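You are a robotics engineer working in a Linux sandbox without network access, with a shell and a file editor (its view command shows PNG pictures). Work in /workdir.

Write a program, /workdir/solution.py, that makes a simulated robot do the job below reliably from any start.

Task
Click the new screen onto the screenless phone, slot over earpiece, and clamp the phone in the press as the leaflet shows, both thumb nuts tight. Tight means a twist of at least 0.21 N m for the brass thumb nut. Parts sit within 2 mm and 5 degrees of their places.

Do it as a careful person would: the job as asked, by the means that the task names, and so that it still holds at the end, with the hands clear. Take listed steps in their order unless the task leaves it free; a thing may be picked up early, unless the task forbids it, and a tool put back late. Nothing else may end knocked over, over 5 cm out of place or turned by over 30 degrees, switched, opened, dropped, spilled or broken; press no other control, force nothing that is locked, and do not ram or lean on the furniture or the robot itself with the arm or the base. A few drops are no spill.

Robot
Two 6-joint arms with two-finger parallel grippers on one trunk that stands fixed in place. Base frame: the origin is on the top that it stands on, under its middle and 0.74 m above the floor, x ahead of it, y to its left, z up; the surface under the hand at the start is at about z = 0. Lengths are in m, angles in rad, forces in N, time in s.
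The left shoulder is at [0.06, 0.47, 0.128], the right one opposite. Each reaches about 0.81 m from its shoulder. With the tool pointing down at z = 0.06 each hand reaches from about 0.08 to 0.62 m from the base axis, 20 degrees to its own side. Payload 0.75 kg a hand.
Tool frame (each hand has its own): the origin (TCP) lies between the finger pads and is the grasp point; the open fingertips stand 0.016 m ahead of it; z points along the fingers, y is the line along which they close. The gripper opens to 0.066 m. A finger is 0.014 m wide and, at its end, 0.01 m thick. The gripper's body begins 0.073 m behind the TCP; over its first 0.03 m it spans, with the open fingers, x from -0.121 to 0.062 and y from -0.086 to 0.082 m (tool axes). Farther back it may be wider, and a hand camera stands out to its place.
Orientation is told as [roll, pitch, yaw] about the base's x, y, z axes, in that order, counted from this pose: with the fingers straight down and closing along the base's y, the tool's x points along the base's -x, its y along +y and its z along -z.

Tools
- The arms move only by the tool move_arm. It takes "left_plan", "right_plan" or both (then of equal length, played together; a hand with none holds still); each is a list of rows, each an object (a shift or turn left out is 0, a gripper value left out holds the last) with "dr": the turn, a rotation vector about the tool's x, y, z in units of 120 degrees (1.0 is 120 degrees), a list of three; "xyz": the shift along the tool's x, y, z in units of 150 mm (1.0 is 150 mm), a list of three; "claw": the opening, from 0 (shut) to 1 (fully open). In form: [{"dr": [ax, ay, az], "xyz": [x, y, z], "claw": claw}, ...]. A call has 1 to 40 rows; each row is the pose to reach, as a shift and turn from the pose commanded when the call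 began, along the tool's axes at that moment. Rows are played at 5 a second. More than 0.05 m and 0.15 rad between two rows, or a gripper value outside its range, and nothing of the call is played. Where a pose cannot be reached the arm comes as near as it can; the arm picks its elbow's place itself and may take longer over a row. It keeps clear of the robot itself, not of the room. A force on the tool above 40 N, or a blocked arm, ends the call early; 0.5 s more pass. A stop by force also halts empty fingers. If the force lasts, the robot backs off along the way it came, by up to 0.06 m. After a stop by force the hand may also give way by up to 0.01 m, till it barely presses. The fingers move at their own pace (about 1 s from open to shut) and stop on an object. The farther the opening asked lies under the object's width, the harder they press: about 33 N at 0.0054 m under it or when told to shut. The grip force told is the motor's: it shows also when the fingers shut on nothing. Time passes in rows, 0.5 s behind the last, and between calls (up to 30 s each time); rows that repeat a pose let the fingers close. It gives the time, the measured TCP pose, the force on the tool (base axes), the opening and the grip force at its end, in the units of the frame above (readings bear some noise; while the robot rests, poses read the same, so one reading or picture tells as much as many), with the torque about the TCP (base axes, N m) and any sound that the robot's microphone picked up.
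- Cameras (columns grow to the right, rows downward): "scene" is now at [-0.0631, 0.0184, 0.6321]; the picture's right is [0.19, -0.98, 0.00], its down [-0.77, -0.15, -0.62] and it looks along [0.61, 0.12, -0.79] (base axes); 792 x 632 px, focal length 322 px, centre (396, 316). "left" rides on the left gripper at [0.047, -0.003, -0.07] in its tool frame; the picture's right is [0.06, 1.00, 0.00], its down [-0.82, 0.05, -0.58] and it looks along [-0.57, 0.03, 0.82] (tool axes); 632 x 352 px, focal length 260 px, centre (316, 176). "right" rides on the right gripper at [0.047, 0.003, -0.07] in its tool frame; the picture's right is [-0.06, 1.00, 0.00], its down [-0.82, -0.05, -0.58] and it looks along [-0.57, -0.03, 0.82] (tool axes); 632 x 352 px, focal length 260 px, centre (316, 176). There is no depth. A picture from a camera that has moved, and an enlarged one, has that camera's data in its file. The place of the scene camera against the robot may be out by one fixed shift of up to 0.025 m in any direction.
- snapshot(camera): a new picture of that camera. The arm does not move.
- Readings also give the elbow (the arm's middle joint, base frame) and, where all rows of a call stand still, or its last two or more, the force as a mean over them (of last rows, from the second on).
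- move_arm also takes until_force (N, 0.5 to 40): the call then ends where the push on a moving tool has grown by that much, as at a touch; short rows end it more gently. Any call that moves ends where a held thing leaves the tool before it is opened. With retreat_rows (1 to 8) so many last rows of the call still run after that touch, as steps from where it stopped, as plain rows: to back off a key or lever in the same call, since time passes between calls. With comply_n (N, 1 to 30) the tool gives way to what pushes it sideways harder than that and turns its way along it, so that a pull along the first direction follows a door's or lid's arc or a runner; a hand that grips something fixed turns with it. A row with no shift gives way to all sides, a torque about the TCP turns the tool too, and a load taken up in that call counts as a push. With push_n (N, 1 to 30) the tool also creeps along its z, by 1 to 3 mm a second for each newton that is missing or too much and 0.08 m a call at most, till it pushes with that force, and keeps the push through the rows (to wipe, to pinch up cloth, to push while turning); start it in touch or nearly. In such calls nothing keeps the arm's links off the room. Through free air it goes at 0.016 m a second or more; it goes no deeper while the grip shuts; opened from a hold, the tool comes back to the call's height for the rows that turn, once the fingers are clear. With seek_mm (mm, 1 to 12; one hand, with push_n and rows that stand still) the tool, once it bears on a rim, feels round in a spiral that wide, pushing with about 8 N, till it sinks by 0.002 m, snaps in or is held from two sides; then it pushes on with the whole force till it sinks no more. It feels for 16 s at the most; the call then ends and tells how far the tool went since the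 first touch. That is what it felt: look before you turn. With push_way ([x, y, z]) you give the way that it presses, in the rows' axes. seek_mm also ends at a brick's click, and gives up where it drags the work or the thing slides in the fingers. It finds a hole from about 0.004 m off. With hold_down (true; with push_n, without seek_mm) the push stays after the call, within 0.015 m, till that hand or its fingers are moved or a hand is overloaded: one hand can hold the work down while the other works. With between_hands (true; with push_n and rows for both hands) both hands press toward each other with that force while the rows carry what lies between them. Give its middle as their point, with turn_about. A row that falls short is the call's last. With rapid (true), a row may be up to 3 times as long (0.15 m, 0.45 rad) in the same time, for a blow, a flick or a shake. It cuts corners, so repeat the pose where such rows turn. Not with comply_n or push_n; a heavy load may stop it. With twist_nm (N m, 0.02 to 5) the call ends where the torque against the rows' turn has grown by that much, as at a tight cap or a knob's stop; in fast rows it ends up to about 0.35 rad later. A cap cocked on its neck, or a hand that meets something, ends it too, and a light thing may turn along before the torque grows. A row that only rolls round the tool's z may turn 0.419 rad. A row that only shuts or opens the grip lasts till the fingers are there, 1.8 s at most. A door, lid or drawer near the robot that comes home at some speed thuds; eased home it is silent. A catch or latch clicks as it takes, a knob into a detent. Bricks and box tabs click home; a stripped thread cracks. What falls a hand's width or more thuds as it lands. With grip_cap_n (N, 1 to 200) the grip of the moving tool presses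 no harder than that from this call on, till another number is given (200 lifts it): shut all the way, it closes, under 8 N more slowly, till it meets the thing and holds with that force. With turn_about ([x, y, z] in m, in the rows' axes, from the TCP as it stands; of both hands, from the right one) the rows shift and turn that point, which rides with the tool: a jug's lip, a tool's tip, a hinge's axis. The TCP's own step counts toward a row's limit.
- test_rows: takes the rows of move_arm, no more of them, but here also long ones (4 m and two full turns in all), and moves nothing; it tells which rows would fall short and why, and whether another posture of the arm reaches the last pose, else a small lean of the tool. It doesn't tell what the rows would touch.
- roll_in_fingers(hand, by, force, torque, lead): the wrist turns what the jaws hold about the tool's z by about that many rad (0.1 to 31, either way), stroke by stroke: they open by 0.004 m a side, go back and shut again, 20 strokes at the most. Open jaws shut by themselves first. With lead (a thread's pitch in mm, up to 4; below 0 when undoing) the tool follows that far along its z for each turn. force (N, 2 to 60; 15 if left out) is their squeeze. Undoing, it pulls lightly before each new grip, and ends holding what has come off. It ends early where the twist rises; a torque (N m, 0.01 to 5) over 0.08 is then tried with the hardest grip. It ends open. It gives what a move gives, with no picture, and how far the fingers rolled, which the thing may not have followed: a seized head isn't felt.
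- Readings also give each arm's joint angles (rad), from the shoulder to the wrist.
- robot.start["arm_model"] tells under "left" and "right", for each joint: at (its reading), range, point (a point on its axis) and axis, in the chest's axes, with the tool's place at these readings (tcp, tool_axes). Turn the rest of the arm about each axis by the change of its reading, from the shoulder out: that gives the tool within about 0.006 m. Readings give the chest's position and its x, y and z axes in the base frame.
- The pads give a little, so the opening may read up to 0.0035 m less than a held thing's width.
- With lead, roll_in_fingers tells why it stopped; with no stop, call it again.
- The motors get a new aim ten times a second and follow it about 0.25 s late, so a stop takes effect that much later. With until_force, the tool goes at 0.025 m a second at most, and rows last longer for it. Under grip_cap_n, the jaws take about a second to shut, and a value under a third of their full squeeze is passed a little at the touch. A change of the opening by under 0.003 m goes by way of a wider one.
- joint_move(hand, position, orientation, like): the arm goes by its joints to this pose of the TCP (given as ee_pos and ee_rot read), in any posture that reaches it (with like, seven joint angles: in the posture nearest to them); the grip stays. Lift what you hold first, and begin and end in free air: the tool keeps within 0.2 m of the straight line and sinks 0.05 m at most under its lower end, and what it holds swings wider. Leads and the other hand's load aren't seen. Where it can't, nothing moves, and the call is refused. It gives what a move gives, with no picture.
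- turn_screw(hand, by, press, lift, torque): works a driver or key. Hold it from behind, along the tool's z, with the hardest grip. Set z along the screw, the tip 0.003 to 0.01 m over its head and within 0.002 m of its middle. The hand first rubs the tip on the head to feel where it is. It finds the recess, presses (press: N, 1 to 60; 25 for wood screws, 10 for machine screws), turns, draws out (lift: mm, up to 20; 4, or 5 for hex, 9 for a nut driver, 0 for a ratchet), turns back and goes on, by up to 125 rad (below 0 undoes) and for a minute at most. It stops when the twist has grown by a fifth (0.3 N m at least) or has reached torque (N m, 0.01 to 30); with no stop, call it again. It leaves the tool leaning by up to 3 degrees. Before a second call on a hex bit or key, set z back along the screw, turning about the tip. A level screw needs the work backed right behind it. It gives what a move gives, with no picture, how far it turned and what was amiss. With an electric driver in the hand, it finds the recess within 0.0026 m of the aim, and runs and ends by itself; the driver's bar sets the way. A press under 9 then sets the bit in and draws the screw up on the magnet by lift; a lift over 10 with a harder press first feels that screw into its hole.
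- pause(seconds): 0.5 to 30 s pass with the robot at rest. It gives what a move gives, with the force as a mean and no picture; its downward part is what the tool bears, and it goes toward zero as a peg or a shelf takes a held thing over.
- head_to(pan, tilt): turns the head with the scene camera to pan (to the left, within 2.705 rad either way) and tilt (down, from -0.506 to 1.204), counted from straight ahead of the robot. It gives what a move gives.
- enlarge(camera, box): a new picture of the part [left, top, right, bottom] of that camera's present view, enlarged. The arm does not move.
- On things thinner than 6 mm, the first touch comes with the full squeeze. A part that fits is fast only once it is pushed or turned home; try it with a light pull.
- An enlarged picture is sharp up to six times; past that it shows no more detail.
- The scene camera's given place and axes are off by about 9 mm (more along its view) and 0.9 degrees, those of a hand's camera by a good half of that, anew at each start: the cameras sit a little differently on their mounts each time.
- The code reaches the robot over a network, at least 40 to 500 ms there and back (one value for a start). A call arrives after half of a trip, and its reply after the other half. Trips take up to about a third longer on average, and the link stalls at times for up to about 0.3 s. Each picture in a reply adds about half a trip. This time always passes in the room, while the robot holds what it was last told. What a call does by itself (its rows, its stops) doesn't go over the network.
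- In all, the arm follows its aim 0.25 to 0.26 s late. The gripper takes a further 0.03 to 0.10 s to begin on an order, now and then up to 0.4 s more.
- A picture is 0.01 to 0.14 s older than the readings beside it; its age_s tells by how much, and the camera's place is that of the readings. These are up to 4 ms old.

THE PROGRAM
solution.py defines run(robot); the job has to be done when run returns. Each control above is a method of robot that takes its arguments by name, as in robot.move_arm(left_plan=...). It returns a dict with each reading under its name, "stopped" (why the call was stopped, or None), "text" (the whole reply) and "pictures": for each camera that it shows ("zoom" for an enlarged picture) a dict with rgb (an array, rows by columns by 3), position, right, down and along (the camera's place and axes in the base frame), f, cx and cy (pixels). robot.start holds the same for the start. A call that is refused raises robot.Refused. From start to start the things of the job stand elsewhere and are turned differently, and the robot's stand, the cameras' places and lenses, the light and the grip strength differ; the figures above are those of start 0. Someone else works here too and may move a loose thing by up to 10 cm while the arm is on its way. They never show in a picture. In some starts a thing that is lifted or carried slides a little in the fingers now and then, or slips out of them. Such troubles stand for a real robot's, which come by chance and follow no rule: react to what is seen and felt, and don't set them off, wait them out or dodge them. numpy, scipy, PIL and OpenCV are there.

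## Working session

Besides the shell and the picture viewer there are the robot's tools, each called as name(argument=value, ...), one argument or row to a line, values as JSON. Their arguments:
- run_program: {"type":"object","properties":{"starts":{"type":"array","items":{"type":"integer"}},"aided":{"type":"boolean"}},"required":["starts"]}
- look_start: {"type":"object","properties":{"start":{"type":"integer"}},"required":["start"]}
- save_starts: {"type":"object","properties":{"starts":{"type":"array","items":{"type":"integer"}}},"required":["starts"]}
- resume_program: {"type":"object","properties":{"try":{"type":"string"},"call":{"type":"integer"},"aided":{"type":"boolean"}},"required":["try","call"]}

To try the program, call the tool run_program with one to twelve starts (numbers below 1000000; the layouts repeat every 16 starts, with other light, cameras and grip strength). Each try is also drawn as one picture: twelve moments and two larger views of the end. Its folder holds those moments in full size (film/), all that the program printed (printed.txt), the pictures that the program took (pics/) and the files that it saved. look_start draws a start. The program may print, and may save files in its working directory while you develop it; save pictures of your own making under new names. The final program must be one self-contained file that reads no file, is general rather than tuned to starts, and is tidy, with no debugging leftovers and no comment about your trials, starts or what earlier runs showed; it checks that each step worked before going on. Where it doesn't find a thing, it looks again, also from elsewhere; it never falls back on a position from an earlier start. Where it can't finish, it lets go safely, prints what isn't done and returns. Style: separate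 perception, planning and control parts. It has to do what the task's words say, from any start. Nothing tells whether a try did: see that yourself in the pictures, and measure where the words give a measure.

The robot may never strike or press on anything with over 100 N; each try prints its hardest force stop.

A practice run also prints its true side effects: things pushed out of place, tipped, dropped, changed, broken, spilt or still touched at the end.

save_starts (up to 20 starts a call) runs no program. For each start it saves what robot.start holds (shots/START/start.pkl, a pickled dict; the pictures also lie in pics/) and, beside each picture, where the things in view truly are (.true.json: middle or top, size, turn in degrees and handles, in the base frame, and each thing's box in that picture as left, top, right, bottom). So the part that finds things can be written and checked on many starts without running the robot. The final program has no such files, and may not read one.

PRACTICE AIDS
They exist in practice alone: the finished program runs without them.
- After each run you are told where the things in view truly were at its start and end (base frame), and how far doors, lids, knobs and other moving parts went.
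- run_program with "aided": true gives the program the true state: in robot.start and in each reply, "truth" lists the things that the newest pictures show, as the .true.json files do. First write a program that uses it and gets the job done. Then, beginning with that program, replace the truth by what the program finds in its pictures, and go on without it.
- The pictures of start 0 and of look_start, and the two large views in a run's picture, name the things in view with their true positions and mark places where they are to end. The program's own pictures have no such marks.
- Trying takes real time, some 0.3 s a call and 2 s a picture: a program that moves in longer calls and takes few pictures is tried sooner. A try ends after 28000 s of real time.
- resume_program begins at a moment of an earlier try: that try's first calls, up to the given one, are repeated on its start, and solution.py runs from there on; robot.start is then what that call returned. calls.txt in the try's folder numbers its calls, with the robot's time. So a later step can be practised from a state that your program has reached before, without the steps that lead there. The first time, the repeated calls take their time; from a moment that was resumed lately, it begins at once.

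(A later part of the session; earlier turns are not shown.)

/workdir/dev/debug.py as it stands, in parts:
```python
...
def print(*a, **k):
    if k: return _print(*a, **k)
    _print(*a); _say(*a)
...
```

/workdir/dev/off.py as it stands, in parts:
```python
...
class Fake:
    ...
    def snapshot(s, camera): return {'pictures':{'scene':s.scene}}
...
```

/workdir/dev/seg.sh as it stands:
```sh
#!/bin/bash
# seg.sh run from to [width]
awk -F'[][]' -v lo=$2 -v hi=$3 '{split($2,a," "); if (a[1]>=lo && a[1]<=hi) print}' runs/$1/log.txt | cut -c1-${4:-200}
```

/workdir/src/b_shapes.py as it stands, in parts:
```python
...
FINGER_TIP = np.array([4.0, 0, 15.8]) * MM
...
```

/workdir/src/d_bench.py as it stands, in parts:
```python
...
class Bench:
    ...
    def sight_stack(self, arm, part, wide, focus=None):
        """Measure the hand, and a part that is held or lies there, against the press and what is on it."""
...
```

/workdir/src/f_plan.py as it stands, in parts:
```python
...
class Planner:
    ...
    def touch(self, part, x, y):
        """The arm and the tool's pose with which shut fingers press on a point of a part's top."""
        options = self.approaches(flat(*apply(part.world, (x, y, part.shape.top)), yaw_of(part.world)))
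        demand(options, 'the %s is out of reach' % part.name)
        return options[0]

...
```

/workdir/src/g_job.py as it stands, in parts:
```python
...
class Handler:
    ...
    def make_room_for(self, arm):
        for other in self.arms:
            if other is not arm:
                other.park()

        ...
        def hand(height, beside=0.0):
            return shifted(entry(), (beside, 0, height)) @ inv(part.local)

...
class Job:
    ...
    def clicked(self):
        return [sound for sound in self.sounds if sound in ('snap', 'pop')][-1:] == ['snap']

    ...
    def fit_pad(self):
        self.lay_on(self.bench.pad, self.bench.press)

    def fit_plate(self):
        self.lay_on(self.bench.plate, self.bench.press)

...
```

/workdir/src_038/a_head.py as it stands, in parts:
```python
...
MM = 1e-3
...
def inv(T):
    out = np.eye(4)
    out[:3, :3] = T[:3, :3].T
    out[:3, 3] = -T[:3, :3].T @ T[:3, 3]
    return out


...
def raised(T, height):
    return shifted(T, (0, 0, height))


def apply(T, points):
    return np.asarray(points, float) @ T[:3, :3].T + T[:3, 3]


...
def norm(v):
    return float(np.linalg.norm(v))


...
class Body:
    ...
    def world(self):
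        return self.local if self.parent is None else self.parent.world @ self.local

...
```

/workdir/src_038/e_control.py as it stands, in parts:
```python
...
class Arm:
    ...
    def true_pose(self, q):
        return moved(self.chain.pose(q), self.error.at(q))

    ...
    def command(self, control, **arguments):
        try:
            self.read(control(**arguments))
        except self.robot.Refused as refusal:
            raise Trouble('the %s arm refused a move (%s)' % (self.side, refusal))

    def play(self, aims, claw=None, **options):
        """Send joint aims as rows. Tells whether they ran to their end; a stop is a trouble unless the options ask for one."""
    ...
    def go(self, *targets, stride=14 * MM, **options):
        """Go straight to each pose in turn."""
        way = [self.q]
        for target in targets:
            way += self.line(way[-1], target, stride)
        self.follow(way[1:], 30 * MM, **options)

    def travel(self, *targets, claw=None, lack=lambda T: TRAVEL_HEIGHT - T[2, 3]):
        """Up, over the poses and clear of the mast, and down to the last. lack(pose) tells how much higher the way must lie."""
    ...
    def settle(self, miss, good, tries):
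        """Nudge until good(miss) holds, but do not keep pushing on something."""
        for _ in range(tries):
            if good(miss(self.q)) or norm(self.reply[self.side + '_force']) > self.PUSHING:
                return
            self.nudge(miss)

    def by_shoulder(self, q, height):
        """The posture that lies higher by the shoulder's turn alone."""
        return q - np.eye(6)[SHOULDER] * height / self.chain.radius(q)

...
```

```bash
cd /workdir; dev/seg.sh 040_start113 78 103 190 | grep -v "c\.\(press\|mould\|phone\)" ; dev/seg.sh 040_start104 192 225 190 | grep -v "c\.\(press\|mould\|phone\)"
```

```text
[ 78  234s] stack screen True {} hand moved (-0.16 -0.18 0.30 | -0.05 -0.46 -0.03) err (3.10 -1.24 1.29 | 0.39 2.61 -4.91)
[ 78  234s]        part moved (0.01 0.03 0.04 | -0.22 -0.06 0.03) in press (-0.6 0.8 39.2 | -0.1 0.3 -179.8) in hand (-3.7 -0.1 -9.4 | 0.0 -4.9 179.9)
[ 79  237s]     r sink/enter 5 rows; at (319.6 11.0 46.2 | 0.4 -5.1 90.2) lag [ 0.1 -0.8 -0.  -1.3 -1.9  0.2] F [2.4, 3.8, 0.5] Tz 0.03 gap 55.4
[ 80  238s]     r grip/let_go/place 1 rows; at (319.3 11.2 46.0 | 0.3 -5.2 90.2) lag [ 0.8 -2.2  3.3 -1.3 -6.2  0.7] F [2.0, 5.1, 1.1] Tz 0.02 gap 62.0
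[ 81  240s]     r go/let_go 5 rows; at (319.3 11.2 81.0 | 0.4 -5.2 90.3) lag [-0.5  1.  -1.9  1.1  2.1 -3.2] F [0.4, 1.5, -0.9] Tz 0.01 gap 62.0
[ 83  243s] stack screen True {} hand moved (-0.26 -0.01 0.57 | 0.03 -0.16 -0.02) err (2.85 -1.44 1.84 | 0.47 2.48 -4.80)
[ 83  243s]        part moved (0.06 -0.16 0.63 | 0.07 -0.32 0.30) in press (-0.8 0.7 29.4 | -0.1 -0.2 -179.5) in hand (-8.2 -0.4 -50.8 | 0.1 -5.5 -180.0)
[ 83  243s] === saved state 4 at call 83
[ 83  243s] === step 4 click the screen on
[ 84  248s]     r travel/park 27 rows; at (299.7 -470.7 220.2 | 0.0 -0.1 -0.0) lag [-4.3 -1.9  0.7  0.8 -0.  -3.7] F [0.6, 0.2, 0.6] Tz -0.03 gap 62.0
[ 86  254s]     l travel/press_on 27 rows; at (318.2 4.5 62.7 | -0.1 -5.0 -89.7) lag [ 2.5  1.2 -2.3  1.5  1.5 -0.1] F [2.3, -3.5, 1.3] Tz 0.0 gap 0.0
[ 88  258s] stack screen True {} hand moved (0.04 0.18 0.22 | 0.01 0.04 -0.08) err (0.04 0.26 -0.04 | 1.17 -0.38 -1.57)
[ 88  258s]        part moved (0.05 0.27 -0.42 | -0.02 0.26 0.20) in press (-0.8 0.4 28.9 | -0.1 0.1 -179.3) in hand (-6.4 1.4 -33.3 | -0.2 5.1 0.3)
[ 89  259s]     l go/press_on 3 rows; at (319.7 5.7 49.8 | 0.1 -5.0 -89.6) lag [ 0.1  0.5  2.  -2.1 -3.1  0.7] F [0.2, 1.7, -1.1] Tz -0.02 gap 0.0
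[ 90  261s]     move_arm stopped: None ['heard: snap']
[ 90  261s]     l sink/press_on 5 rows; at (319.7 5.8 45.2 | -0.2 -4.5 -89.6) lag [ -0.5 -22.7  -5.8   1.2   3.8  -1.2] F [-3.8, 6.9, 8.1] Tz 0.0 gap 0.0
[ 91  263s]     move_arm stopped: None ['heard: pop']
[ 91  263s]     l go/press_on 6 rows; at (320.0 5.9 78.0 | 0.1 -4.9 -89.4) lag [-0.4 -0.7  0.  -2.3  0.5  3.5] F [-1.6, 2.2, -0.5] Tz -0.02 gap 0.0
[ 93  266s] stack screen True {} hand moved (-0.06 -0.20 0.04 | 0.06 -0.03 0.04) err (-0.06 0.08 -0.01 | 1.21 -0.42 -1.48)
[ 93  266s]        part moved (0.15 -0.04 -1.30 | 0.05 -0.01 -0.29) in press (-1.0 0.5 27.6 | -0.0 0.1 -179.6) in hand (-6.4 -0.1 -50.1 | -0.3 5.1 -0.2)
[ 94  271s]     l travel/park 26 rows; at (300.3 470.9 221.2 | 0.1 -0.2 0.2) lag [-1.7 -1.2 -3.1 -1.5  1.4  1.6] F [-1.2, -0.7, -0.4] Tz 0.01 gap 0.0
[ 96  277s]     r travel/press_on 26 rows; at (318.4 -22.3 60.0 | 0.1 0.1 90.3) lag [ 3.   1.8 -2.6  0.2  3.3  2.4] F [0.4, 0.6, -1.1] Tz 0.01 gap 0.0
[ 98  280s] stack screen True {} hand moved (-0.32 -0.48 0.35 | 0.06 -0.14 -0.07) err (2.44 -2.11 1.68 | 0.56 2.31 -4.91)
[ 98  280s]        part moved (-0.18 -0.16 0.13 | -0.01 -0.40 -0.26) in press (-0.8 0.6 27.8 | -0.0 -0.3 -179.9) in hand (30.1 -0.8 -32.1 | -0.2 -0.3 179.6)
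[ 99  281s]     r go/press_on 3 rows; at (318.8 -22.8 49.6 | 0.0 -0.0 90.3) lag [ 1.6 -2.7 -0.3  0.7  2.9  1.9] F [0.5, -0.8, 0.6] Tz 0.01 gap 0.0
[100  283s]     move_arm stopped: None ['heard: snap']
[100  283s]     r sink/press_on 5 rows; at (318.8 -22.7 45.1 | 0.2 0.3 90.3) lag [  0.3 -25.3  -1.2  -0.4  -2.9   0.3] F [-2.8, -4.0, 6.5] Tz 0.05 gap 0.0
[101  285s]     r go/press_on 6 rows; at (320.1 -23.5 74.0 | 0.0 0.2 90.2) lag [-0.4  2.1  0.3 -1.1  0.2  1.1] F [2.4, 3.4, 0.7] Tz -0.03 gap 0.0
[103  288s] stack screen True {} hand moved (0.80 0.11 0.34 | -0.06 -0.20 -0.22) err (3.21 -2.15 1.98 | 0.51 2.11 -5.07)
[103  288s]        part moved (0.13 0.24 -0.15 | -0.02 0.49 0.26) in press (-0.9 0.4 27.6 | -0.0 0.2 -179.6) in hand (32.2 -0.1 -46.3 | -0.2 0.1 179.9)
[103  288s] === saved state 5 at call 103
[103  288s] === step 5 lay the pad on
[103  288s] plan pad ('0.80', 'left', 'grasp', '(4.0 0.0 12.3 | 0.0 0.0 0.0)', 'goal', '(320.0 8.9 29.5 | 0.0 0.0 -90.1)')
[192  672s]     r nudge/settle 3 rows; at (263.4 11.6 50.2 | -0.1 0.2 88.9) lag [-0.3 -1.4  2.1  0.4 -3.3  5.3] F [0.8, -0.8, -1.2] Tz -0.01 gap 55.2
[194  676s] stack screen True {} hand moved (0.10 0.04 0.29 | -0.01 -0.02 0.07) err (-0.58 7.11 -0.21 | -0.58 -0.61 3.85)
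[194  676s]        part moved (-0.06 -0.00 -0.00 | 0.00 -0.05 0.00) in press (-0.6 0.6 34.4 | 0.2 0.3 179.1) in hand (-4.1 -0.0 -16.1 | 0.1 0.5 179.7)
[195  679s]     r sink/enter 5 rows; at (263.0 10.6 45.1 | 0.2 0.8 88.9) lag [-0.4  0.8 -1.8  1.   3.3 -0.6] F [2.1, 4.1, -1.8] Tz -0.01 gap 55.2
[196  680s]     r grip/let_go/place 1 rows; at (262.9 10.5 45.2 | 0.2 0.8 88.9) lag [-0.3  0.2 -1.   1.   3.1 -0.5] F [-0.1, -0.7, -0.6] Tz 0.04 gap 62.4
[197  682s]     r go/let_go 5 rows; at (262.4 9.7 80.9 | 0.4 0.9 89.0) lag [-0.4 -1.7  0.9  1.5  4.2 -2.3] F [0.0, 0.6, 0.6] Tz 0.01 gap 62.4
[199  686s] stack screen True {} hand moved (-0.06 0.07 0.30 | -0.07 -0.09 0.11) err (-0.39 7.28 0.27 | -0.70 -0.80 3.85)
[199  686s]        part moved (-0.37 -0.12 -0.15 | -0.20 0.74 -0.05) in press (-1.3 1.3 28.9 | -0.3 0.4 179.1) in hand (-2.3 -0.9 -52.3 | 0.2 1.3 179.7)
[199  686s] === saved state 4 at call 199
[199  686s] === step 4 click the screen on
[200  690s]     r travel/press_on 8 rows; at (263.1 9.8 60.9 | -0.0 0.2 88.4) lag [-0.3 -0.2  1.3 -2.1  2.   2. ] F [-0.2, 1.0, -1.3] Tz 0.02 gap 0.0
[202  694s] stack screen True {} hand moved (-0.13 -0.10 0.32 | -0.03 0.01 -0.05) err (-0.68 7.10 0.32 | -0.71 -0.74 3.86)
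[202  694s]        part moved (-0.02 -0.08 -0.10 | -0.01 0.07 0.11) in press (-1.3 1.3 28.8 | -0.3 0.5 179.2) in hand (-3.1 0.5 -32.4 | -0.3 0.8 -179.8)
[203  696s]     r go/press_on 3 rows; at (261.9 9.3 49.6 | 0.3 0.3 88.4) lag [-0.3 -2.   2.2  2.4  5.8  0.6] F [-1.6, -4.9, -0.6] Tz -0.02 gap 0.0
[204  698s]     move_arm stopped: None ['heard: snap']
[204  698s]     r sink/press_on 5 rows; at (261.8 8.9 45.2 | 0.4 0.7 88.4) lag [ -0.  -25.8  -0.7  -0.3  -0.6   0.1] F [-2.2, -3.6, 7.5] Tz 0.0 gap 0.0
[205  700s]     move_arm stopped: None ['heard: pop']
[205  700s]     r go/press_on 6 rows; at (262.6 9.4 75.7 | 0.2 0.3 88.5) lag [-1.  -0.2  2.   1.   3.4 -1. ] F [-1.9, -2.9, -0.5] Tz 0.0 gap 0.0
[207  703s] stack screen True {} hand moved (-0.12 0.19 -0.08 | 0.01 0.01 0.03) err (-0.67 7.32 0.26 | -0.71 -0.76 3.85)
[207  703s]        part moved (0.22 0.17 0.01 | -0.02 0.02 0.33) in press (-1.5 1.2 28.8 | -0.3 0.5 179.5) in hand (-2.9 -0.5 -47.5 | -0.1 0.8 -179.5)
[208  707s]     r travel/press_on 10 rows; at (262.5 -24.9 60.8 | 0.1 0.1 89.0) lag [-1.2  0.6 -1.4  1.2  3.1 -2.4] F [1.8, 2.2, 0.2] Tz 0.02 gap 0.0
[210  711s] stack screen True {} hand moved (0.68 0.14 0.48 | -0.04 -0.07 0.08) err (-0.87 7.46 0.09 | -0.69 -0.66 4.03)
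[210  711s]        part moved (-0.27 0.02 -0.10 | 0.01 -0.51 -0.25) in press (-1.2 1.2 28.7 | -0.3 -0.0 179.3) in hand (32.3 0.0 -32.2 | -0.1 0.1 179.8)
[211  713s]     r go/press_on 3 rows; at (262.2 -26.5 49.0 | 0.1 0.2 88.8) lag [-1.5 -3.5  5.4 -0.3  1.9  0.6] F [-1.0, -2.2, 0.0] Tz 0.03 gap 0.0
[212  715s]     move_arm stopped: None ['heard: snap']
[212  715s]     r sink/press_on 5 rows; at (262.3 -26.7 45.0 | 0.2 0.6 88.8) lag [ -0.3 -26.3  -1.4  -0.2  -1.   -0.2] F [-0.9, -3.2, 10.3] Tz 0.03 gap 0.0
[213  717s]     move_arm stopped: None ['heard: pop']
[213  717s]     r go/press_on 6 rows; at (261.5 -25.4 74.8 | 0.1 0.3 88.9) lag [0.7 1.7 0.3 0.  4.5 1.6] F [-1.6, -2.2, -0.7] Tz 0.01 gap 0.0
[215  720s] stack screen True {} hand moved (0.47 0.16 0.22 | -0.08 -0.14 -0.05) err (-0.34 7.67 0.33 | -0.78 -0.83 3.94)
[215  720s]        part moved (-0.23 0.28 -1.33 | -0.05 0.04 0.45) in press (-1.0 0.9 27.4 | -0.4 0.0 179.7) in hand (33.0 -1.4 -47.7 | -0.1 0.3 -179.8)
[216  727s]     r travel/park 24 rows; at (300.3 -469.2 221.1 | 0.0 0.0 -0.1) lag [ 2.5  1.5 -4.9  0.2  4.1  4.2] F [1.7, 0.0, 2.3] Tz -0.02 gap 0.0
[218  733s]     l travel/press_on 24 rows; at (262.5 36.9 58.8 | -0.0 -0.0 -91.2) lag [ 2.9  2.6 -1.3  0.2 -1.3 -3.5] F [1.3, -2.6, 0.8] Tz 0.0 gap 0.0
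[220  738s] stack screen True {} hand moved (-0.14 -0.25 0.10 | 0.01 -0.04 0.17) err (0.27 -1.99 4.63 | -1.71 3.16 0.02)
[220  738s]        part moved (0.25 -0.17 0.07 | -0.04 -0.13 0.14) in press (-1.2 1.0 27.4 | -0.4 -0.1 179.8) in hand (30.0 1.4 -31.9 | -0.4 0.0 0.7)
[221  739s]     l go/press_on 3 rows; at (262.6 38.8 47.4 | -0.0 0.1 -90.9) lag [ 1.4 -2.1  4.6 -0.8 -0.3  1.9] F [-2.1, 2.5, -1.7] Tz -0.01 gap 0.0
[222  741s]     move_arm stopped: None ['heard: snap']
[222  741s]     l sink/press_on 5 rows; at (262.5 38.6 45.0 | -0.1 0.3 -90.9) lag [  0.6 -30.   -0.8  -0.5  -1.8   0.6] F [-1.6, 3.2, 11.7] Tz -0.02 gap 0.0
[223  743s]     l go/press_on 6 rows; at (263.6 37.4 73.2 | 0.0 0.2 -90.8) lag [ 1.6  5.  -3.3 -2.6  1.   4.3] F [1.2, -1.7, -0.4] Tz -0.02 gap 0.0
[225  747s] stack screen True {} hand moved (0.09 0.12 0.12 | -0.15 -0.12 0.05) err (0.17 -1.69 4.74 | -1.92 3.07 -0.05)
[225  747s]        part moved (0.06 0.08 0.18 | -0.02 0.04 -0.06) in press (-1.3 1.0 27.6 | -0.4 -0.0 179.8) in hand (30.9 -0.4 -46.0 | -0.6 -0.1 0.0)
[225  747s] === saved state 5 at call 225
[225  747s] === step 5 lay the pad on
[225  747s] plan pad ('0.41', 'left', 'grasp', '(4.0 0.0 12.3 | 0.0 0.0 0.0)', 'goal', '(264.0 8.0 29.5 | 0.0 0.0 -90.6)')
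```

```bash
cd /workdir; cat dev/exp14.py; cat dev/exp19.py; cat build.sh; grep -E "PUSH|heard" runs/028*/log.txt | cut -c1-150 | head -100; sed -n 60,255p src/f_plan.py
```

```text
def tr(job,arm):
    r=job.robot.snapshot(camera=arm.side)
    print('P   TRUTH   ',[(t['name'][:9],t['centre'],t['yaw'],t['tilt'],t['foot_top_z']) for t in r.get('truth',[]) if t['centre'][1]>-0.1 and t['centre'][1]<0.2 and 0.25<t['centre'][0]<0.5 and 'green' not in t['name']])
def push(job,along,n,step,stop=True):
    b=job.bench; arm,T=job.planner.touch(b.screen,along)
    arm.go(raised(T,12*MM),claw=0.0); arm.grip(0); b.sight_stack(arm,b.screen,True); print('P screen',_p(inv(b.press.world)@b.screen.world))
    arm.go(raised(T,3*MM)); out=[]; base=arm.aim.copy()
    for k in range(n):
        arm.play([arm.by_shoulder(base,-step*(k+1))]); h=arm.reply.get('heard')
        out.append('%.1f/%.1f%s'%(apply(arm.hand.world,FINGER_TIP)[2]*1e3,arm.reply[arm.side+'_force'][2],' **'+h+'**' if h else ''))
        if h and stop: stop=False; n2=k
        if not stop and k>=n2+3: break
    print('P push',along,' '.join(out), 'tip', apply(inv(b.screen.world)@arm.hand.world,FINGER_TIP)*1e3)
    arm.go(raised(T,15*MM)); print('P up',arm.reply.get('heard')); tr(job,arm)
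def experiment(job):
    b=job.bench; job.sounds.clear()
    arm,T=job.planner.touch(b.screen); tr(job,arm); job.handler.make_room_for(arm); arm.travel(raised(T,15*MM),claw=0.0)
    push(job,0,12,2*MM)
    push(job,0.025,14,2.5*MM)
    push(job,0.054,14,2.5*MM)
    push(job,0.054,10,2.5*MM)
    push(job,0,12,2*MM)
    push(job,-0.054,14,2.5*MM)
    push(job,-0.025,14,2.5*MM)
    push(job,0,12,2*MM)
    print('P',job.sounds)

def _tr(job, arm, tag):
    r = job.robot.snapshot(camera=arm.side)
    P = job.bench.press.world[:2, 3]
    _say('   TRUTH', tag, [(t['name'][:5], t['centre'][1:], t['yaw'], t['tilt'], t['foot_top_z']) for t in r.get('truth', []) if norm(np.array(t['centre'][:2]) - P) < 0.1 and t['name'][:3] in ('bra', 'new', 'red')])
def _after_roll(s, out, b, angle, *a, **k):
    if 'job' in _last and (k or (a and a[0])): _tr(_last['job'], s, 'roll %.2f wound %.3f' % (angle, s.wound))
_wrap(Arm, 'roll_to', _after_roll)
_wrap(Turner, 'turn_on', lambda s, o, b, nut, *a, **k: _tr(_last['job'], s.planner.turner(nut)[0], 'turned'))
_wrap(Handler, 'place', lambda s, o, b, arm, *a, **k: _tr(_last['job'], arm, 'placed'))
Turner.ROOM = 0.75 * MM
#!/bin/bash
# build.sh final | build.sh dev [RESUME tuple] [LAST] [experiment file]
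cd /workdir
cat src/*.py > solution.py
if [ "$1" != final ]; then
  cat dev/debug.py >> solution.py
  echo "RESUME = ${2:-None}" >> solution.py; echo "LAST = ${3:-99}" >> solution.py
  [ -n "$4" ] && cat "$4" >> solution.py
fi
python3 -c "compile(open('/workdir/solution.py').read(),'s','exec')" && wc -l solution.py
                     for h in np.array([0, 8, 16, 28, 40]) * MM for y in (0.1 * h, 2.8 * MM + 0.45 * h + margin)
                     for x in np.linspace(TIP_CORNERS[0, 0] - 0.35 * h - margin, TIP_CORNERS[1, 0] + 0.22 * h + margin, 4)])


class Planner:
    """Chooses the arm and the grasp that take a part from where it is to where it belongs."""

    LEANS = np.array([0, 5, -5, 10, -10, 15, -15, 20, -20, 25, -25, 30, -30]) * DEG
    TIPS = np.array([(32, -52), (-46, 36), (25, -40), (-30, 32), (12, -45), (-15, 36), (0, -50), (0, 0)]) * DEG

    def __init__(self, bench, arms):
        self.bench, self.arms = bench, arms
        self.body_points = cloud(gripper_shape())

    def reach_cost(self, arm, T):
        stretch = arm.chain.stretch(raised(T, max(TRAVEL_HEIGHT - T[2, 3], 0)))
        roll = abs(arm.chain.guess(T)[ROLL])
        if stretch > LONGEST_STRETCH or roll > 2.8:
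            return np.inf
        near_leaflet = apply(T, self.body_points[::20])[:, 0].max() - 0.5
        return 80 * max(stretch - 0.56, 0) + 0.3 * roll + 30 * max(near_leaflet, 0)

    @staticmethod
    def joints_allow(arm, T):
        for target in (T, raised(T, max(TRAVEL_HEIGHT - T[2, 3], 0))):
            q = arm.chain.inverse(target)
            inside = np.all((q > arm.chain.limits[:, 0] + 0.08) & (q < arm.chain.limits[:, 1] - 0.08))
            if not inside or q[PITCH] < 0.3 or norm(between(arm.chain.pose(q), target)) > 1e-4:
                return False
        return True

    def crowding(self, part, T):
        """The cost of the gripper's body coming near the things other than a part."""
        room = self.bench.room(apply(T, self.body_points), [part])
        return max(6 - room / MM, 0) ** 2 / 5 if room > 0 else np.inf

    def moves(self, part, goals):
        """The possible moves with the firmest hold, the cheapest first, as far as reach can tell."""
        found = []
        alongs = {'phone': [0, 15, -15, 30, -30], 'screen': [0, 15, -15, 30, -30], 'nut': [0]}.get(part.name, [0, 12, -12])
        sources = alike(part, part.world)
        yaws = (0, np.pi) if part.shape.symmetry > np.pi else (0,)
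        for arm, yaw, lean, along in product(self.arms, yaws, self.LEANS, alongs):
            grasp = grasp_pose(part, yaw, lean, along * MM, HANDLING[part.name].depth)
            starts = sorted((self.reach_cost(arm, T @ grasp), k) for k, T in enumerate(sources))[:12]
            if starts[0][0] < np.inf:
                ends = sorted((self.reach_cost(arm, T @ grasp), k) for k, T in enumerate(goals))[:2]
                awkward = 0.08 * abs(lean) / DEG + 0.06 * abs(along)
                found += [Move(awkward + a + b, arm, sources[k], grasp, goals[j]) for a, k in starts for b, j in ends]
        return sorted((move for move in found if move.cost < np.inf), key=lambda move: move.cost)

    def rise_for(self, part, points):
        """How far points must rise to be above all things but a part."""
        return (self.bench.ground(points, [part]) - points[:, 2]).max()

    def fitted(self, part, move, sweeps):
        """The move with the fingertips no deeper than what lies under them allows. It is void if too little is held then."""
        rise, wide_rise = (self.rise_for(part, apply(move.source @ move.grasp, sweep)) / move.source[2, 2] for sweep in sweeps)
        if part.shape.top + HANDLING[part.name].depth - rise < min(0.7 * part.shape.top, 4.5 * MM):
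            return move._replace(cost=np.inf)
        cost = move.cost + 0.1 * (max(rise, 0) + max(wide_rise, 0)) / MM
        return move._replace(grasp=raised(move.grasp, max(rise, 0)), cost=cost, scrapes=rise > -1.2 * MM)

    def best(self, part, goals, avoid=()):
        """The best move that the joints allow and that leaves room for the fingers and the gripper, or None."""
        best, sweeps = Move(np.inf, *[None] * 4), [finger_sweep(part, margin * MM) for margin in (1.5, 6)]
        for move in self.moves(part, goals)[:400]:
            if move.cost >= best.cost:
                break
            move = self.fitted(part, move, sweeps)
            start, end = move.source @ move.grasp, move.goal @ move.grasp
            if move.cost < best.cost and self.joints_allow(move.arm, start) and self.joints_allow(move.arm, end):
                cost = move.cost + self.crowding(part, start) + self.crowding(part, end)
                cost += 1.5 * sum(norm(between(start, tried) * (1, 1, 1, 0.05, 0.05, 0.05)) < 6 * MM for tried in avoid)
                if cost < best.cost:
                    best = move._replace(cost=cost)
        return best if best.cost < np.inf else None

    def ways_out(self, part, without):
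        """Level shifts, the shortest first, that take a part past everything to flat ground with room for the fingers."""
        sole, lengths = apply(part.world, part.shape.sole(1.5 * MM)), np.arange(1, 41) * 5 * MM
        strips = [(x * MM, k * (part.shape.width / 2 + y * MM), 0) for x in (-20, 0, 20) for y in (10, 20) for k in (-1, 1)]
        berth = apply(level_over(part, 0), np.vstack([part.shape.sole(-4 * MM), strips]))
        highest = np.maximum(sole[:, 2], self.bench.ground(sole, without)) + 1 * MM
        found = []
        for angle in yaw_of(part.world) + np.arange(24) * 15 * DEG:
            shifts = lengths[:, None] * (np.cos(angle), np.sin(angle), 0)
            under, round_about = (self.bench.ground((points + shifts[:, None]).reshape(-1, 3), without).reshape(len(shifts), -1)
                                  for points in (sole, berth))
            passes = np.logical_and.accumulate((under <= highest).all(axis=1) & (berth[:, 0].max() + shifts[:, 0] < TABLE_FRONT))
            ends = (np.ptp(round_about, axis=1) < 0.5 * MM) & (round_about.max(axis=1) < 5 * MM) & (lengths > 18 * MM)
            found += list(shifts[passes & ends][:1])
        return sorted(found, key=norm)

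    def drag(self, part, goals):
        """The arm, the tool's pose and the shift that drag a part free, pushing no nut aside if possible. Or None."""
        lying = part.local
        starts = self.approaches(flat(*apply(lying, (0, 0, part.shape.top)), yaw_of(lying)))
        for without in ([part], [part] + [nut for nut in self.bench.nuts if nut not in self.bench.stack]):
            options = []
            for shift in self.ways_out(part, without)[:10]:
                hands = [(arm, T) for arm, T in starts
                         if self.reach_cost(arm, shifted(T, shift)) < np.inf and self.joints_allow(arm, shifted(T, shift))]
                if hands and len(options) < 4:
                    part.local = shifted(level_over(part, 3 * MM), shift)
                    move = self.best(part, goals)
                    part.local = lying
                    options.append((25 * norm(shift) + (8 if move is None else move.cost), *hands[0], shift))
            if options:
                return min(options, key=lambda option: option[0])[1:]
        return None

    def bare_spots(self, shape, side):
        """Level poses on the bare table within reach of both arms, those toward a side (y) first."""
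        spots = [flat(x, y, 0, yaw) for x in np.arange(0.12, 0.25, 0.02) for y in np.arange(-0.2, 0.21, 0.04)
                 for yaw in ((np.pi / 2, np.pi / 3, 2 * np.pi / 3) if shape.symmetry else (0,))]
        return sorted((T for T in spots if self.bench.is_bare(T, shape)), key=lambda T: norm(T[:2, 3] - (0.17, side)))

    def relay(self, part, goals):
        """A move to a bare spot from which the other arm can go on, or None."""
        moves = (self.best(part, alike(part, spot)) for spot in self.bare_spots(part.shape, 0.3 * goals[0][1, 3])[:4])
        return next((move for move in moves if move is not None), None)

    def cost_at(self, arm, part, T):
        """The cost of a far leaning tool's pose by reach, by room and by how awkward it is for the wrist."""
        cost = self.reach_cost(arm, T)
        if cost == np.inf or not self.joints_allow(arm, T):
            return np.inf
        q = arm.chain.inverse(T)
        return cost + self.crowding(part, T) + 2 * max(abs(q[FOREARM]) - 0.9, 0) + 3 * max(0.8 - q[PITCH], 0)

    def tipping(self, nut):
        """A move that tips a nut from its back to its rim, or from its rim upright, by leaning the hand over. Or None."""
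        axis, middle = nut.world[:3, 2], apply(nut.world, WHEEL_MIDDLE)
        yaws = np.arctan2(axis[1], axis[0]) + np.arange(12) * 30 * DEG
        sweeps, options = [finger_sweep(nut, margin * MM) for margin in (1.5, 5)], []
        for yaw, (first, then) in product(yaws, self.TIPS):
            start = shifted(tool_over(yaw, first, middle[2] - 5 * MM, FINGER_PAD), middle * (1, 1, 0))
            rise, wide_rise = (self.rise_for(nut, apply(start, sweep)) for sweep in sweeps)
            grasp = inv(nut.world) @ raised(start, max(rise + 2 * MM, 0))
            left = tilt_of(tool_over(0, then, 0) @ inv(grasp))
            if abs(start[:3, 1] @ axis) < 0.2 and rise < 2.5 * MM:
                cost = 0.03 * max(left / DEG - 20, 0) + 6 * (left > 62 * DEG) + 6 * (left > 106 * DEG) + 0.1 * max(wide_rise, 0) / MM
                options += [(cost + self.cost_at(arm, nut, nut.world @ grasp), arm, grasp, then) for arm in self.arms]
        best, spots = Move(np.inf, *[None] * 4), self.bare_spots(nut.shape, middle[1])[:36:2]
        for cost, arm, grasp, lean in sorted(options, key=lambda option: option[0])[:8]:
            for spot, yaw in product(spots if cost < best.cost else (), yaws):
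                goal = spot @ tool_over(yaw, lean, 0, FINGER_PAD) @ inv(grasp)
                goal = raised(goal, -nut.shape.lowest(goal))
                again = shifted(tool_over(yaw, 0, 10 * MM), spot[:3, 3])
                total = cost + self.reach_cost(arm, again) + 3 * norm(spot[:2, 3] - middle[:2])
                if total < best.cost:
                    total += self.cost_at(arm, nut, goal @ grasp)
                    best = min(best, Move(total, arm, nut.world, grasp, goal), key=lambda move: move.cost)
        return best if best.cost < np.inf else None

    def approaches(self, spot, centre=FINGER_TIP):
        """Arms and tool poses with the fingertips at a level pose, the easiest first."""
        options = []
        for arm, yaw, lean in product(self.arms, np.arange(0, 360, 30) * DEG, self.LEANS):
            T = spot @ tool_over(yaw, lean, 0, centre)
            options.append((self.reach_cost(arm, T) + 0.08 * abs(lean) / DEG + 1.2 * abs(np.sin(yaw)), arm, T))
        options = sorted((option for option in options if option[0] < np.inf), key=lambda option: option[0])[:16]
        options = [(cost + self.crowding(None, T), arm, T) for cost, arm, T in options if self.joints_allow(arm, T)]
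        return [option[1:] for option in sorted(options, key=lambda option: option[0]) if option[0] < np.inf]

    def staging(self, arm, part, entry):
        """Poses that take a held part over open ground to beside the press, where a fall does the least harm."""
        x, y, _ = (part.world - self.bench.press.world)[:3, 3]
        beyond = x > 0 and abs(y) < 0.1 + part.shape.length / 2
        for beside in ([85 * MM, 45 * MM] if beyond else []) + [max(-85 * MM, 0.2 - entry[0, 3])]:
            stage = shifted(entry, (beside, 0, 0))
            corner = shifted(stage, (0, np.clip((part.world - entry)[1, 3], -0.19, 0.19), 0))
            way = [T for T in (corner, stage) if self.reach_cost(arm, T @ inv(part.local)) < np.inf]
            if way and way[-1] is stage:
                return way
        return [stage]

    def touch(self, part, x, y):
        """The arm and the tool's pose with which shut fingers press on a point of a part's top."""
        options = self.approaches(flat(*apply(part.world, (x, y, part.shape.top)), yaw_of(part.world)))
        demand(options, 'the %s is out of reach' % part.name)
        return options[0]

    def lookouts(self, x, y):
        """Arms and tool poses, from two sides at most, from which a hand's camera looks down on a spot."""
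        options = self.approaches(flat(x, y, 0.15, 0), centre=(-0.05, 0, 0.16))
        return options[:1] + [option for option in options if option[1][:3, 0] @ options[0][1][:3, 0] < 0.6][:1]

    def turner(self, nut):
        """The arm that reaches a nut best with an upright hand, and that hand's pose in mid-stroke."""
        T = flat(*nut.world[:2, 3], PLATE_TOP, 0) @ grasp_pose(nut, 0, 0, 0, -6.5 * MM)
        arm = min(self.arms, key=lambda arm: arm.chain.stretch(T))
        return arm, T @ pose(turn=(0, 0, -arm.chain.clockwise * arm.chain.guess(T)[ROLL]))

grep: runs/028*/log.txt: No such file or directory
```

```bash
cd /workdir; cat > dev/exp20.py <<'EOF'
def _st(job): return 'S' if job.clicked() else 'p'
def _wait(job,arm,n=3):
    s=''
    for _ in range(n):
        arm.command(job.robot.pause,seconds=0.5); s+=_st(job)
    return s
def _tr(job,arm):
    r=job.robot.snapshot(camera=arm.side); P = job.bench.press.world[:2, 3]
    print('P   TRUTH   ',[(t['name'][:5],t['centre'],t['yaw'],t['tilt'],t['foot_top_z']) for t in r.get('truth',[]) if norm(np.array(t['centre'][:2]) - P) < 0.1 and 'press' != t['name'][-5:]])
def push(job,part,x,y,n=5,step=4*MM):
    b=job.bench; arm,T=job.planner.touch(part,x*MM,y*MM)
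    job.handler.make_room_for(arm)
    if norm((arm.hand.world-T)[:3,3])>60*MM: arm.travel(raised(T,12*MM),claw=0.0); b.sight_stack(arm,part,True)
    else: arm.go(raised(T,12*MM),claw=0.0)
    arm.go(raised(T,2*MM)); arm.settle(lambda q: (arm.true_pose(q) - T)[:2, 3], lambda m: norm(m) < 1.5 * MM, 2); out=[_st(job)]; base=arm.aim.copy()
    for k in list(range(1,n+1))+[n//2]:
        arm.play([arm.by_shoulder(base,-step*(k+1))]); s=_st(job)
        out.append('%.1f/%.1f:%s'%(apply(arm.hand.world,FINGER_TIP)[2]*1e3,arm.reply[arm.side+'_force'][2],s+_wait(job,arm,2)))
    tip=apply(inv(b.press.world)@arm.hand.world,FINGER_TIP)*1e3
    arm.go(raised(T,15*MM)); s=_st(job)
    print('P push',part.name,x,y,' '.join(out),'up',s+_wait(job,arm),'tip',tip)
    return arm
def experiment(job):
    b=job.bench
    for x,y in ((0,0),(55,0),(-55,0),(0,22),(0,-22)): arm=push(job,b.screen,x,y)
    _tr(job,arm)
    job.fit_pad(); print('P pad',_st(job))
    for x,y in ((0,0),(50,0),(-50,0),(0,20),(0,0)): arm=push(job,b.pad,x,y)
    _tr(job,arm)
    job.fit_plate(); print('P plate',_st(job))
    for x,y in ((0,0),(50,0),(0,0),(-50,0),(0,20),(0,-20),(68,0),(0,0),(-68,0),(0,0)): arm=push(job,b.plate,x,y)
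    _tr(job,arm)
EOF
./build.sh dev "('040_start108',5,89)" 99 dev/exp20.py; grep -E "saved state" runs/040_start108/log.txt; sed -n 85,92p runs/040_start108/calls.txt | cut -c1-100
```

```text
2452 solution.py
[ 13   89s] === saved state 1 at call 13
[ 37  151s] === saved state 2 at call 37
[ 60  214s] === saved state 3 at call 60
[ 81  261s] === saved state 4 at call 81
[ 89  278s] === saved state 5 at call 89
[113  338s] === saved state 6 at call 113
[135  395s] === saved state 7 at call 135
[277  794s] === saved state 8 at call 277
85 174.6 s move_arm
86 176.6 s move_arm
87 178.8 s move_arm
88 179.3 s snapshot
89 180.0 s enlarge
90 187.2 s move_arm
91 188.4 s joint_move
92 194.5 s move_arm
```

resume_program(
  try="040_start108",
  call=89,
  aided=true,
)

```text
start 108: the program ran to its end; ended at 1091 s after 569 calls; force stops 0; side effects: none; picture: runs/041_start108/film.png
truly, at the start (base frame, m): green phone mould middle [0.182, 0.28, 0.014], turned 62.0 degrees; screenless pink phone middle [0.221, -0.282, 0.018], turned -62.0 degrees; black press pad middle [0.318, 0.263, 0.018], turned -107.0 degrees; red pressure plate middle [0.397, 0.239, 0.019], turned -107.0 degrees; new white screen middle [0.297, -0.242, 0.015], turned -62.0 degrees; brass thumb nut middle [0.414, -0.282, 0.012], turned 45.0 degrees; brass thumb nut middle [0.31, -0.342, 0.012], turned 93.0 degrees; grey screen mat middle [0.301, -0.265, 0.007], turned -62.0 degrees; grey press mat middle [0.316, 0.264, 0.007], turned -107.0 degrees; screen press leaflet middle [0.61, 0.027, 0.133], turned -90.0 degrees
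truly, at the end (base frame, m): green phone mould middle [0.27, 0.01, 0.02], turned 90.0 degrees; screenless pink phone middle [0.271, 0.01, 0.026], turned -90.0 degrees; black press pad middle [0.271, 0.009, 0.034], turned -90.0 degrees; red pressure plate middle [0.27, 0.01, 0.043], turned -90.0 degrees; new white screen middle [0.271, 0.01, 0.029], turned -90.0 degrees; brass thumb nut middle [0.414, -0.282, 0.012], turned 45.0 degrees; brass thumb nut middle [0.31, -0.342, 0.012], turned 93.0 degrees; grey press mat middle [0.316, 0.263, 0.007], turned -107.0 degrees; grey screen mat middle [0.301, -0.265, 0.007], turned -62.0 degrees; screen press leaflet middle [0.61, 0.027, 0.133], turned -90.0 degrees
  37.89]
P push pad -50 0 S 39.5/2.0:SSS 39.3/7.7:SSS 39.3/12.0:SSS 39.3/17.1:SSS 39.2/20.2:SSS 39.2/10.6:SSS up SSSS tip [48.2  -1.52 38.48]
P push pad 0 20 S 40.2/1.0:SSS 38.5/3.1:SSS 38.4/9.3:SSS 38.2/12.9:SSS 38.2/16.8:SSS 38.2/11.1:SSS up SSSS tip [ -0.13 -18.45  37.62]
P push pad 0 0 S 38.8/7.0:SSS 38.8/8.9:SSS 38.7/12.8:SSS 38.7/15.4:SSS 38.6/20.7:SSS 38.7/12.2:SSS up SSSS tip [ 0.32  1.   38.05]
P   TRUTH    [('green', [0.27, 0.01, 0.02], 90.0, 0, [0.014, 0.026]), ('scree', [0.271, 0.01, 0.026], -90.0, 0, [0.022, 0.029]), ('black', [0.271, 0.009, 0.034], -90.0, 0, [0.03, 0.038]), ('new w', [0.271, 0.01, 0.029], -90.0, 0, [0.028, 0.03])]
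P plate S
P push plate 0 0 S 49.3/2.7:SSS 49.1/6.5:SSS 49.0/10.6:SSS 48.8/15.4:SSS 48.9/17.7:SSS 48.9/13.5:SSS up SSSS tip [-0.05  0.11 48.42]
P push plate 50 0 S 49.2/3.1:SSS 49.0/7.0:Spp 48.4/12.4:ppp 48.3/17.4:ppp 48.3/19.4:ppp 48.3/12.1:ppp up pppp tip [-49.35  -0.15  47.95]
P push plate 0 0 p 50.2/4.3:SSS 50.1/6.7:SSS 49.9/11.9:SSS 49.8/16.2:SSS 49.4/18.4:pSp 49.8/12.6:SSS up SSSS tip [-0.5  -0.68 49.26]
P push plate -50 0 S 49.5/1.7:SSS 49.0/7.6:ppp 48.8/12.7:ppp 48.7/17.1:ppp 48.8/20.2:ppp 48.9/10.1:ppp up pppp tip [49.55  0.35 48.26]
P push plate 0 20 S 50.0/2.5:SSS 49.9/8.0:SSS 49.7/12.0:SSS 49.6/15.6:SSS 49.4/19.0:ppp 49.5/13.2:SSS up SSSS tip [  0.28 -19.05  49.01]
P push plate 0 -20 S 50.2/1.2:SSS 50.2/7.6:SSS 50.1/10.4:SSS 50.0/14.7:SSS 49.9/16.9:Spp 50.0/12.2:SSS up SSSS tip [ 2.41 20.42 49.47]
P push plate 68 0 S 48.9/0.7:SSS 48.2/5.3:ppp 48.1/11.7:pSp 48.1/15.7:ppp 48.1/19.8:pSp 48.2/13.2:ppp up pppp tip [-68.53   0.42  47.65]
P push plate 0 0 p 51.1/0.1:pSS 50.3/5.9:SSS 50.3/8.6:SSS 50.2/12.8:SSS 50.6/16.8:SSS 50.6/11.0:SSS up SSSS tip [-1.44  0.82 50.04]
P push plate -68 0 S 49.3/2.4:SSS 48.5/6.8:ppp 48.3/17.8:ppp 48.2/17.4:ppp 48.2/22.1:ppp 48.4/10.5:ppp up pppp tip [68.12 -0.57 47.53]
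P push plate 0 0 S 50.3/3.6:SSS 50.2/8.5:SSS 50.2/12.4:SSS 50.4/17.0:SSS 50.3/20.4:SSS 50.4/11.9:SSS up SSSS tip [ 0.88 -0.33 49.82]
P   TRUTH    [('green', [0.27, 0.01, 0.02], 90.0, 0, [0.014, 0.026]), ('scree', [0.271, 0.01, 0.026], -90.0, 0, [0.022, 0.029]), ('black', [0.271, 0.009, 0.034], -90.0, 0, [0.03, 0.038]), ('red p', [0.27, 0.01, 0.043], -90.0, 0, [0.038, 0.048]), ('new w', [0.271, 0.01, 0.029], -90.0, 0, [0.028, 0.03])]
SOUNDS ['snap', 'pop', 'snap', 'pop', 'snap', 'pop', 'snap', 'pop', 'snap', 'pop', 'snap', 'pop', 'snap', 'pop', 'snap', 'pop', 'snap', 'pop', 'snap', 'pop', 'snap'] calls 658 real 1267
```

```bash
cd /workdir; grep -E "\] P " runs/041_start108/log.txt | cut -c1-200 | head -14; python3 -c "
from PIL import Image
im=Image.open('runs/041_start108/film/11_1091s.png') if 0 else None
"; ls runs/041_start108/pics | tail -8
```

```text
[113  203s] P push screen 0 0 S 31.1/0.3:SSS 29.8/2.7:SSS 29.7/6.9:SSS 29.7/11.1:SSS 29.6/16.1:SSS 29.5/10.3:SSS up SSSS tip [ 0.7  -0.05 28.87]
[137  238s] P push screen 55 0 S 31.2/1.3:SSS 29.9/4.5:SSS 29.7/10.6:SSS 29.6/16.2:SSS 29.6/19.3:SSS 29.6/11.3:SSS up SSSS tip [-54.8   -0.24  29.17]
[165  292s] P push screen -55 0 S 31.6/1.2:SSS 30.4/5.9:SSS 30.3/10.9:SSS 30.2/16.2:SSS 29.9/19.4:SSS 30.1/13.1:SSS up SSSS tip [53.37  1.09 29.33]
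[191  340s] P push screen 0 22 S 29.9/2.8:SSS 29.7/4.7:SSS 29.6/11.1:SSS 29.4/14.1:SSS 29.4/17.4:SSS 29.5/11.3:SSS up SSSS tip [ -0.73 -23.65  28.86]
[219  399s] P push screen 0 -22 S 30.9/1.7:SSS 30.7/5.8:SSS 30.7/7.7:SSS 30.6/12.4:SSS 30.5/15.7:SSS 30.5/11.5:SSS up SSSS tip [ 1.32 21.81 29.91]
[220  401s] P   TRUTH    [('green', [0.27, 0.01, 0.02], 90.0, 0, [0.014, 0.026]), ('scree', [0.27, 0.011, 0.026], -90.0, 0, [0.022, 0.029]), ('new w', [0.27, 0.011, 0.029], -90.0, 0, [0.028, 0.03])]
[244  461s] P pad S
[268  497s] P push pad 0 0 S 38.9/4.6:SSS 38.9/7.6:SSS 38.8/10.3:SSS 38.8/15.1:SSS 38.7/18.1:SSS 38.8/11.5:SSS up SSSS tip [-0.52 -0.78 38.19]
[296  558s] P push pad 50 0 S 38.5/1.7:SSS 38.4/6.9:SSS 38.3/10.3:SSS 38.4/16.7:SSS 38.5/19.3:SSS 38.4/12.4:SSS up SSSS tip [-49.59  -1.02  37.89]
[324  606s] P push pad -50 0 S 39.5/2.0:SSS 39.3/7.7:SSS 39.3/12.0:SSS 39.3/17.1:SSS 39.2/20.2:SSS 39.2/10.6:SSS up SSSS tip [48.2  -1.52 38.48]
[348  634s] P push pad 0 20 S 40.2/1.0:SSS 38.5/3.1:SSS 38.4/9.3:SSS 38.2/12.9:SSS 38.2/16.8:SSS 38.2/11.1:SSS up SSSS tip [ -0.13 -18.45  37.62]
[372  665s] P push pad 0 0 S 38.8/7.0:SSS 38.8/8.9:SSS 38.7/12.8:SSS 38.7/15.4:SSS 38.6/20.7:SSS 38.7/12.2:SSS up SSSS tip [ 0.32  1.   38.05]
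[373  666s] P   TRUTH    [('green', [0.27, 0.01, 0.02], 90.0, 0, [0.014, 0.026]), ('scree', [0.271, 0.01, 0.026], -90.0, 0, [0.022, 0.029]), ('black', [0.271, 0.009, 0.034], -90.0, 0, [0.03, 0.038]), 
[395  712s] P plate S
664_zoom.json
664_zoom.png
689_left.json
689_left.png
690_zoom.json
690_zoom.png
715_left.json
715_left.png
```

```bash
cd /workdir; grep -E "P push plate|P plate|part moved|heard" runs/041_start108/log.txt | awk -F'[][]' '$2+0>=380' | cut -c1-150; grep -E "enlarge" runs/041_start108/calls.txt | tail -12 | tr '\n' ';'; ls runs/041_start108/pics/*zoom.png | tail -12
```

```text
[384  692s]        part moved (0.15 -0.06 -0.14 | -0.11 -0.05 0.02) in press (1.8 -0.3 76.1 | -0.6 -0.5 -179.7) in hand (-4.1 0.0 -12.2 | 0.0 -0.1 0.2
[387  698s]        part moved (-0.00 0.01 0.01 | 0.03 -0.01 -0.00) in press (-0.7 -0.6 67.0 | 0.2 -0.4 -179.9) in hand (-4.1 0.0 -12.1 | 0.0 -0.1 0.2)
[390  704s]        part moved (-0.09 0.01 -0.06 | 0.05 -0.08 0.02) in press (0.6 0.0 57.3 | -0.3 0.4 180.0) in hand (-4.2 0.0 -12.2 | 0.1 -0.2 0.2)
[395  712s]        part moved (-0.40 -0.56 0.41 | -1.24 0.20 -0.13) in press (0.2 0.4 37.3 | -1.1 -0.0 180.0) in hand (-5.1 -1.2 -53.5 | -1.4 0.5 0.1)
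[395  712s] P plate S
[419  755s] P push plate 0 0 S 49.3/2.7:SSS 49.1/6.5:SSS 49.0/10.6:SSS 48.8/15.4:SSS 48.9/17.7:SSS 48.9/13.5:SSS up SSSS tip [-0.05  0.11 48.42]
[424  770s]        part moved (0.13 0.03 0.13 | -0.07 0.24 0.17) in press (0.0 0.4 37.4 | -1.2 0.2 -179.9) in hand (45.9 0.9 -37.1 | -1.1 0.6 -179.7)
[430  779s]     pause stopped: None ['heard: pop']
[447  812s] P push plate 50 0 S 49.2/3.1:SSS 49.0/7.0:Spp 48.4/12.4:ppp 48.3/17.4:ppp 48.3/19.4:ppp 48.3/12.1:ppp up pppp tip [-49.35  -0.15  47.95]
[452  827s]        part moved (-0.86 -0.19 0.19 | 0.04 -0.71 -0.48) in press (0.9 0.6 37.6 | -1.1 -0.5 179.7) in hand (-7.8 0.7 -38.0 | -2.2 -0.5 -0.5
[454  830s]     move_arm stopped: None ['heard: snap']
[466  860s]     move_arm stopped: None ['heard: pop']
[467  862s]     pause stopped: None ['heard: snap']
[468  865s]     pause stopped: None ['heard: pop']
[469  867s]     move_arm stopped: None ['heard: snap']
[475  875s] P push plate 0 0 p 50.2/4.3:SSS 50.1/6.7:SSS 49.9/11.9:SSS 49.8/16.2:SSS 49.4/18.4:pSp 49.8/12.6:SSS up SSSS tip [-0.5  -0.68 49.26]
[481  886s]     move_arm stopped: None ['heard: pop']
[499  923s] P push plate -50 0 S 49.5/1.7:SSS 49.0/7.6:ppp 48.8/12.7:ppp 48.7/17.1:ppp 48.8/20.2:ppp 48.9/10.1:ppp up pppp tip [49.55  0.35 48.26]
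[501  928s]     move_arm stopped: None ['heard: snap']
[514  950s]     move_arm stopped: None ['heard: pop']
[517  958s]     move_arm stopped: None ['heard: snap']
[523  966s] P push plate 0 20 S 50.0/2.5:SSS 49.9/8.0:SSS 49.7/12.0:SSS 49.6/15.6:SSS 49.4/19.0:ppp 49.5/13.2:SSS up SSSS tip [  0.28 -19.05  49.01]
[528  981s]        part moved (0.95 -0.05 0.76 | 0.56 0.26 0.17) in press (-0.1 0.6 38.4 | -0.6 -0.2 179.8) in hand (-3.1 -19.7 -39.3 | -1.6 -0.2 -179
[543 1008s]     pause stopped: None ['heard: pop']
[545 1012s]     move_arm stopped: None ['heard: snap']
[551 1024s] P push plate 0 -20 S 50.2/1.2:SSS 50.2/7.6:SSS 50.1/10.4:SSS 50.0/14.7:SSS 49.9/16.9:Spp 50.0/12.2:SSS up SSSS tip [ 2.41 20.42 49.47]
[554 1034s]        part moved (-0.18 -0.68 0.98 | -1.03 1.19 0.75) in press (0.1 1.3 39.4 | -1.6 1.0 -179.4) in hand (65.6 0.7 -37.0 | -1.4 1.1 -179.1
[559 1045s]     move_arm stopped: None ['heard: pop']
[563 1057s]     pause stopped: None ['heard: snap']
[564 1061s]     pause stopped: None ['heard: pop']
[569 1074s]     pause stopped: None ['heard: snap']
[570 1076s]     pause stopped: None ['heard: pop']
[577 1090s] P push plate 68 0 S 48.9/0.7:SSS 48.2/5.3:ppp 48.1/11.7:pSp 48.1/15.7:ppp 48.1/19.8:pSp 48.2/13.2:ppp up pppp tip [-68.53   0.42  47.65]
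[582 1106s]        part moved (-0.60 1.41 -2.26 | 0.49 -0.73 -0.48) in press (0.8 -0.1 37.1 | -1.1 0.2 -179.9) in hand (0.7 0.9 -39.8 | -1.2 -0.5 -0.4
[585 1111s]     pause stopped: None ['heard: snap']
[605 1149s] P push plate 0 0 p 51.1/0.1:pSS 50.3/5.9:SSS 50.3/8.6:SSS 50.2/12.8:SSS 50.6/16.8:SSS 50.6/11.0:SSS up SSSS tip [-1.44  0.82 50.04]
[608 1161s]        part moved (0.76 -0.22 0.50 | -0.03 -0.12 -0.09) in press (0.0 0.1 37.6 | -1.1 0.1 -180.0) in hand (64.8 -0.1 -37.6 | -1.0 -0.0 0.1
[613 1173s]     move_arm stopped: None ['heard: pop']
[631 1210s] P push plate -68 0 S 49.3/2.4:SSS 48.5/6.8:ppp 48.3/17.8:ppp 48.2/17.4:ppp 48.2/22.1:ppp 48.4/10.5:ppp up pppp tip [68.12 -0.57 47.53]
[634 1220s]        part moved (0.16 0.13 -0.41 | 0.04 0.20 0.09) in press (-0.1 0.0 37.1 | -1.1 0.3 -179.9) in hand (-0.6 -0.5 -39.3 | -1.6 0.9 -0.3)
[635 1222s]     move_arm stopped: None ['heard: snap']
[657 1266s] P push plate 0 0 S 50.3/3.6:SSS 50.2/8.5:SSS 50.2/12.4:SSS 50.4/17.0:SSS 50.3/20.4:SSS 50.4/11.9:SSS up SSSS tip [ 0.88 -0.33 49.82]
301 529.0 s enlarge;384 655.5 s enlarge;387 660.1 s enlarge;390 663.8 s enlarge;395 671.0 s enlarge;424 720.9 s enlarge;452 770.0 s enlarge;528 889.3 s enlarge;554 928.3 s enlarge;582 977.4 s enlarge;608 1016.9 s enlarge;634 1056.6 s enlarge;runs/041_start108/pics/344_zoom.png
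runs/041_start108/pics/431_zoom.png
runs/041_start108/pics/434_zoom.png
runs/041_start108/pics/438_zoom.png
runs/041_start108/pics/443_zoom.png
runs/041_start108/pics/473_zoom.png
runs/041_start108/pics/502_zoom.png
runs/041_start108/pics/581_zoom.png
runs/041_start108/pics/608_zoom.png
runs/041_start108/pics/637_zoom.png
runs/041_start108/pics/664_zoom.png
runs/041_start108/pics/690_zoom.png
```

```bash
cd /workdir; python3 - <<'EOF'
import cv2,numpy as np
ims=[cv2.imread('runs/041_start108/pics/%d_zoom.png'%k) for k in (443,502,637,664)]
print(ims[0].shape)
out=[cv2.resize(i[230:470],None,fx=2,fy=2,interpolation=cv2.INTER_CUBIC) for i in ims]
cv2.imwrite('/tmp/a.png',np.vstack(out))
EOF
```

```text
(632, 792, 3)
```

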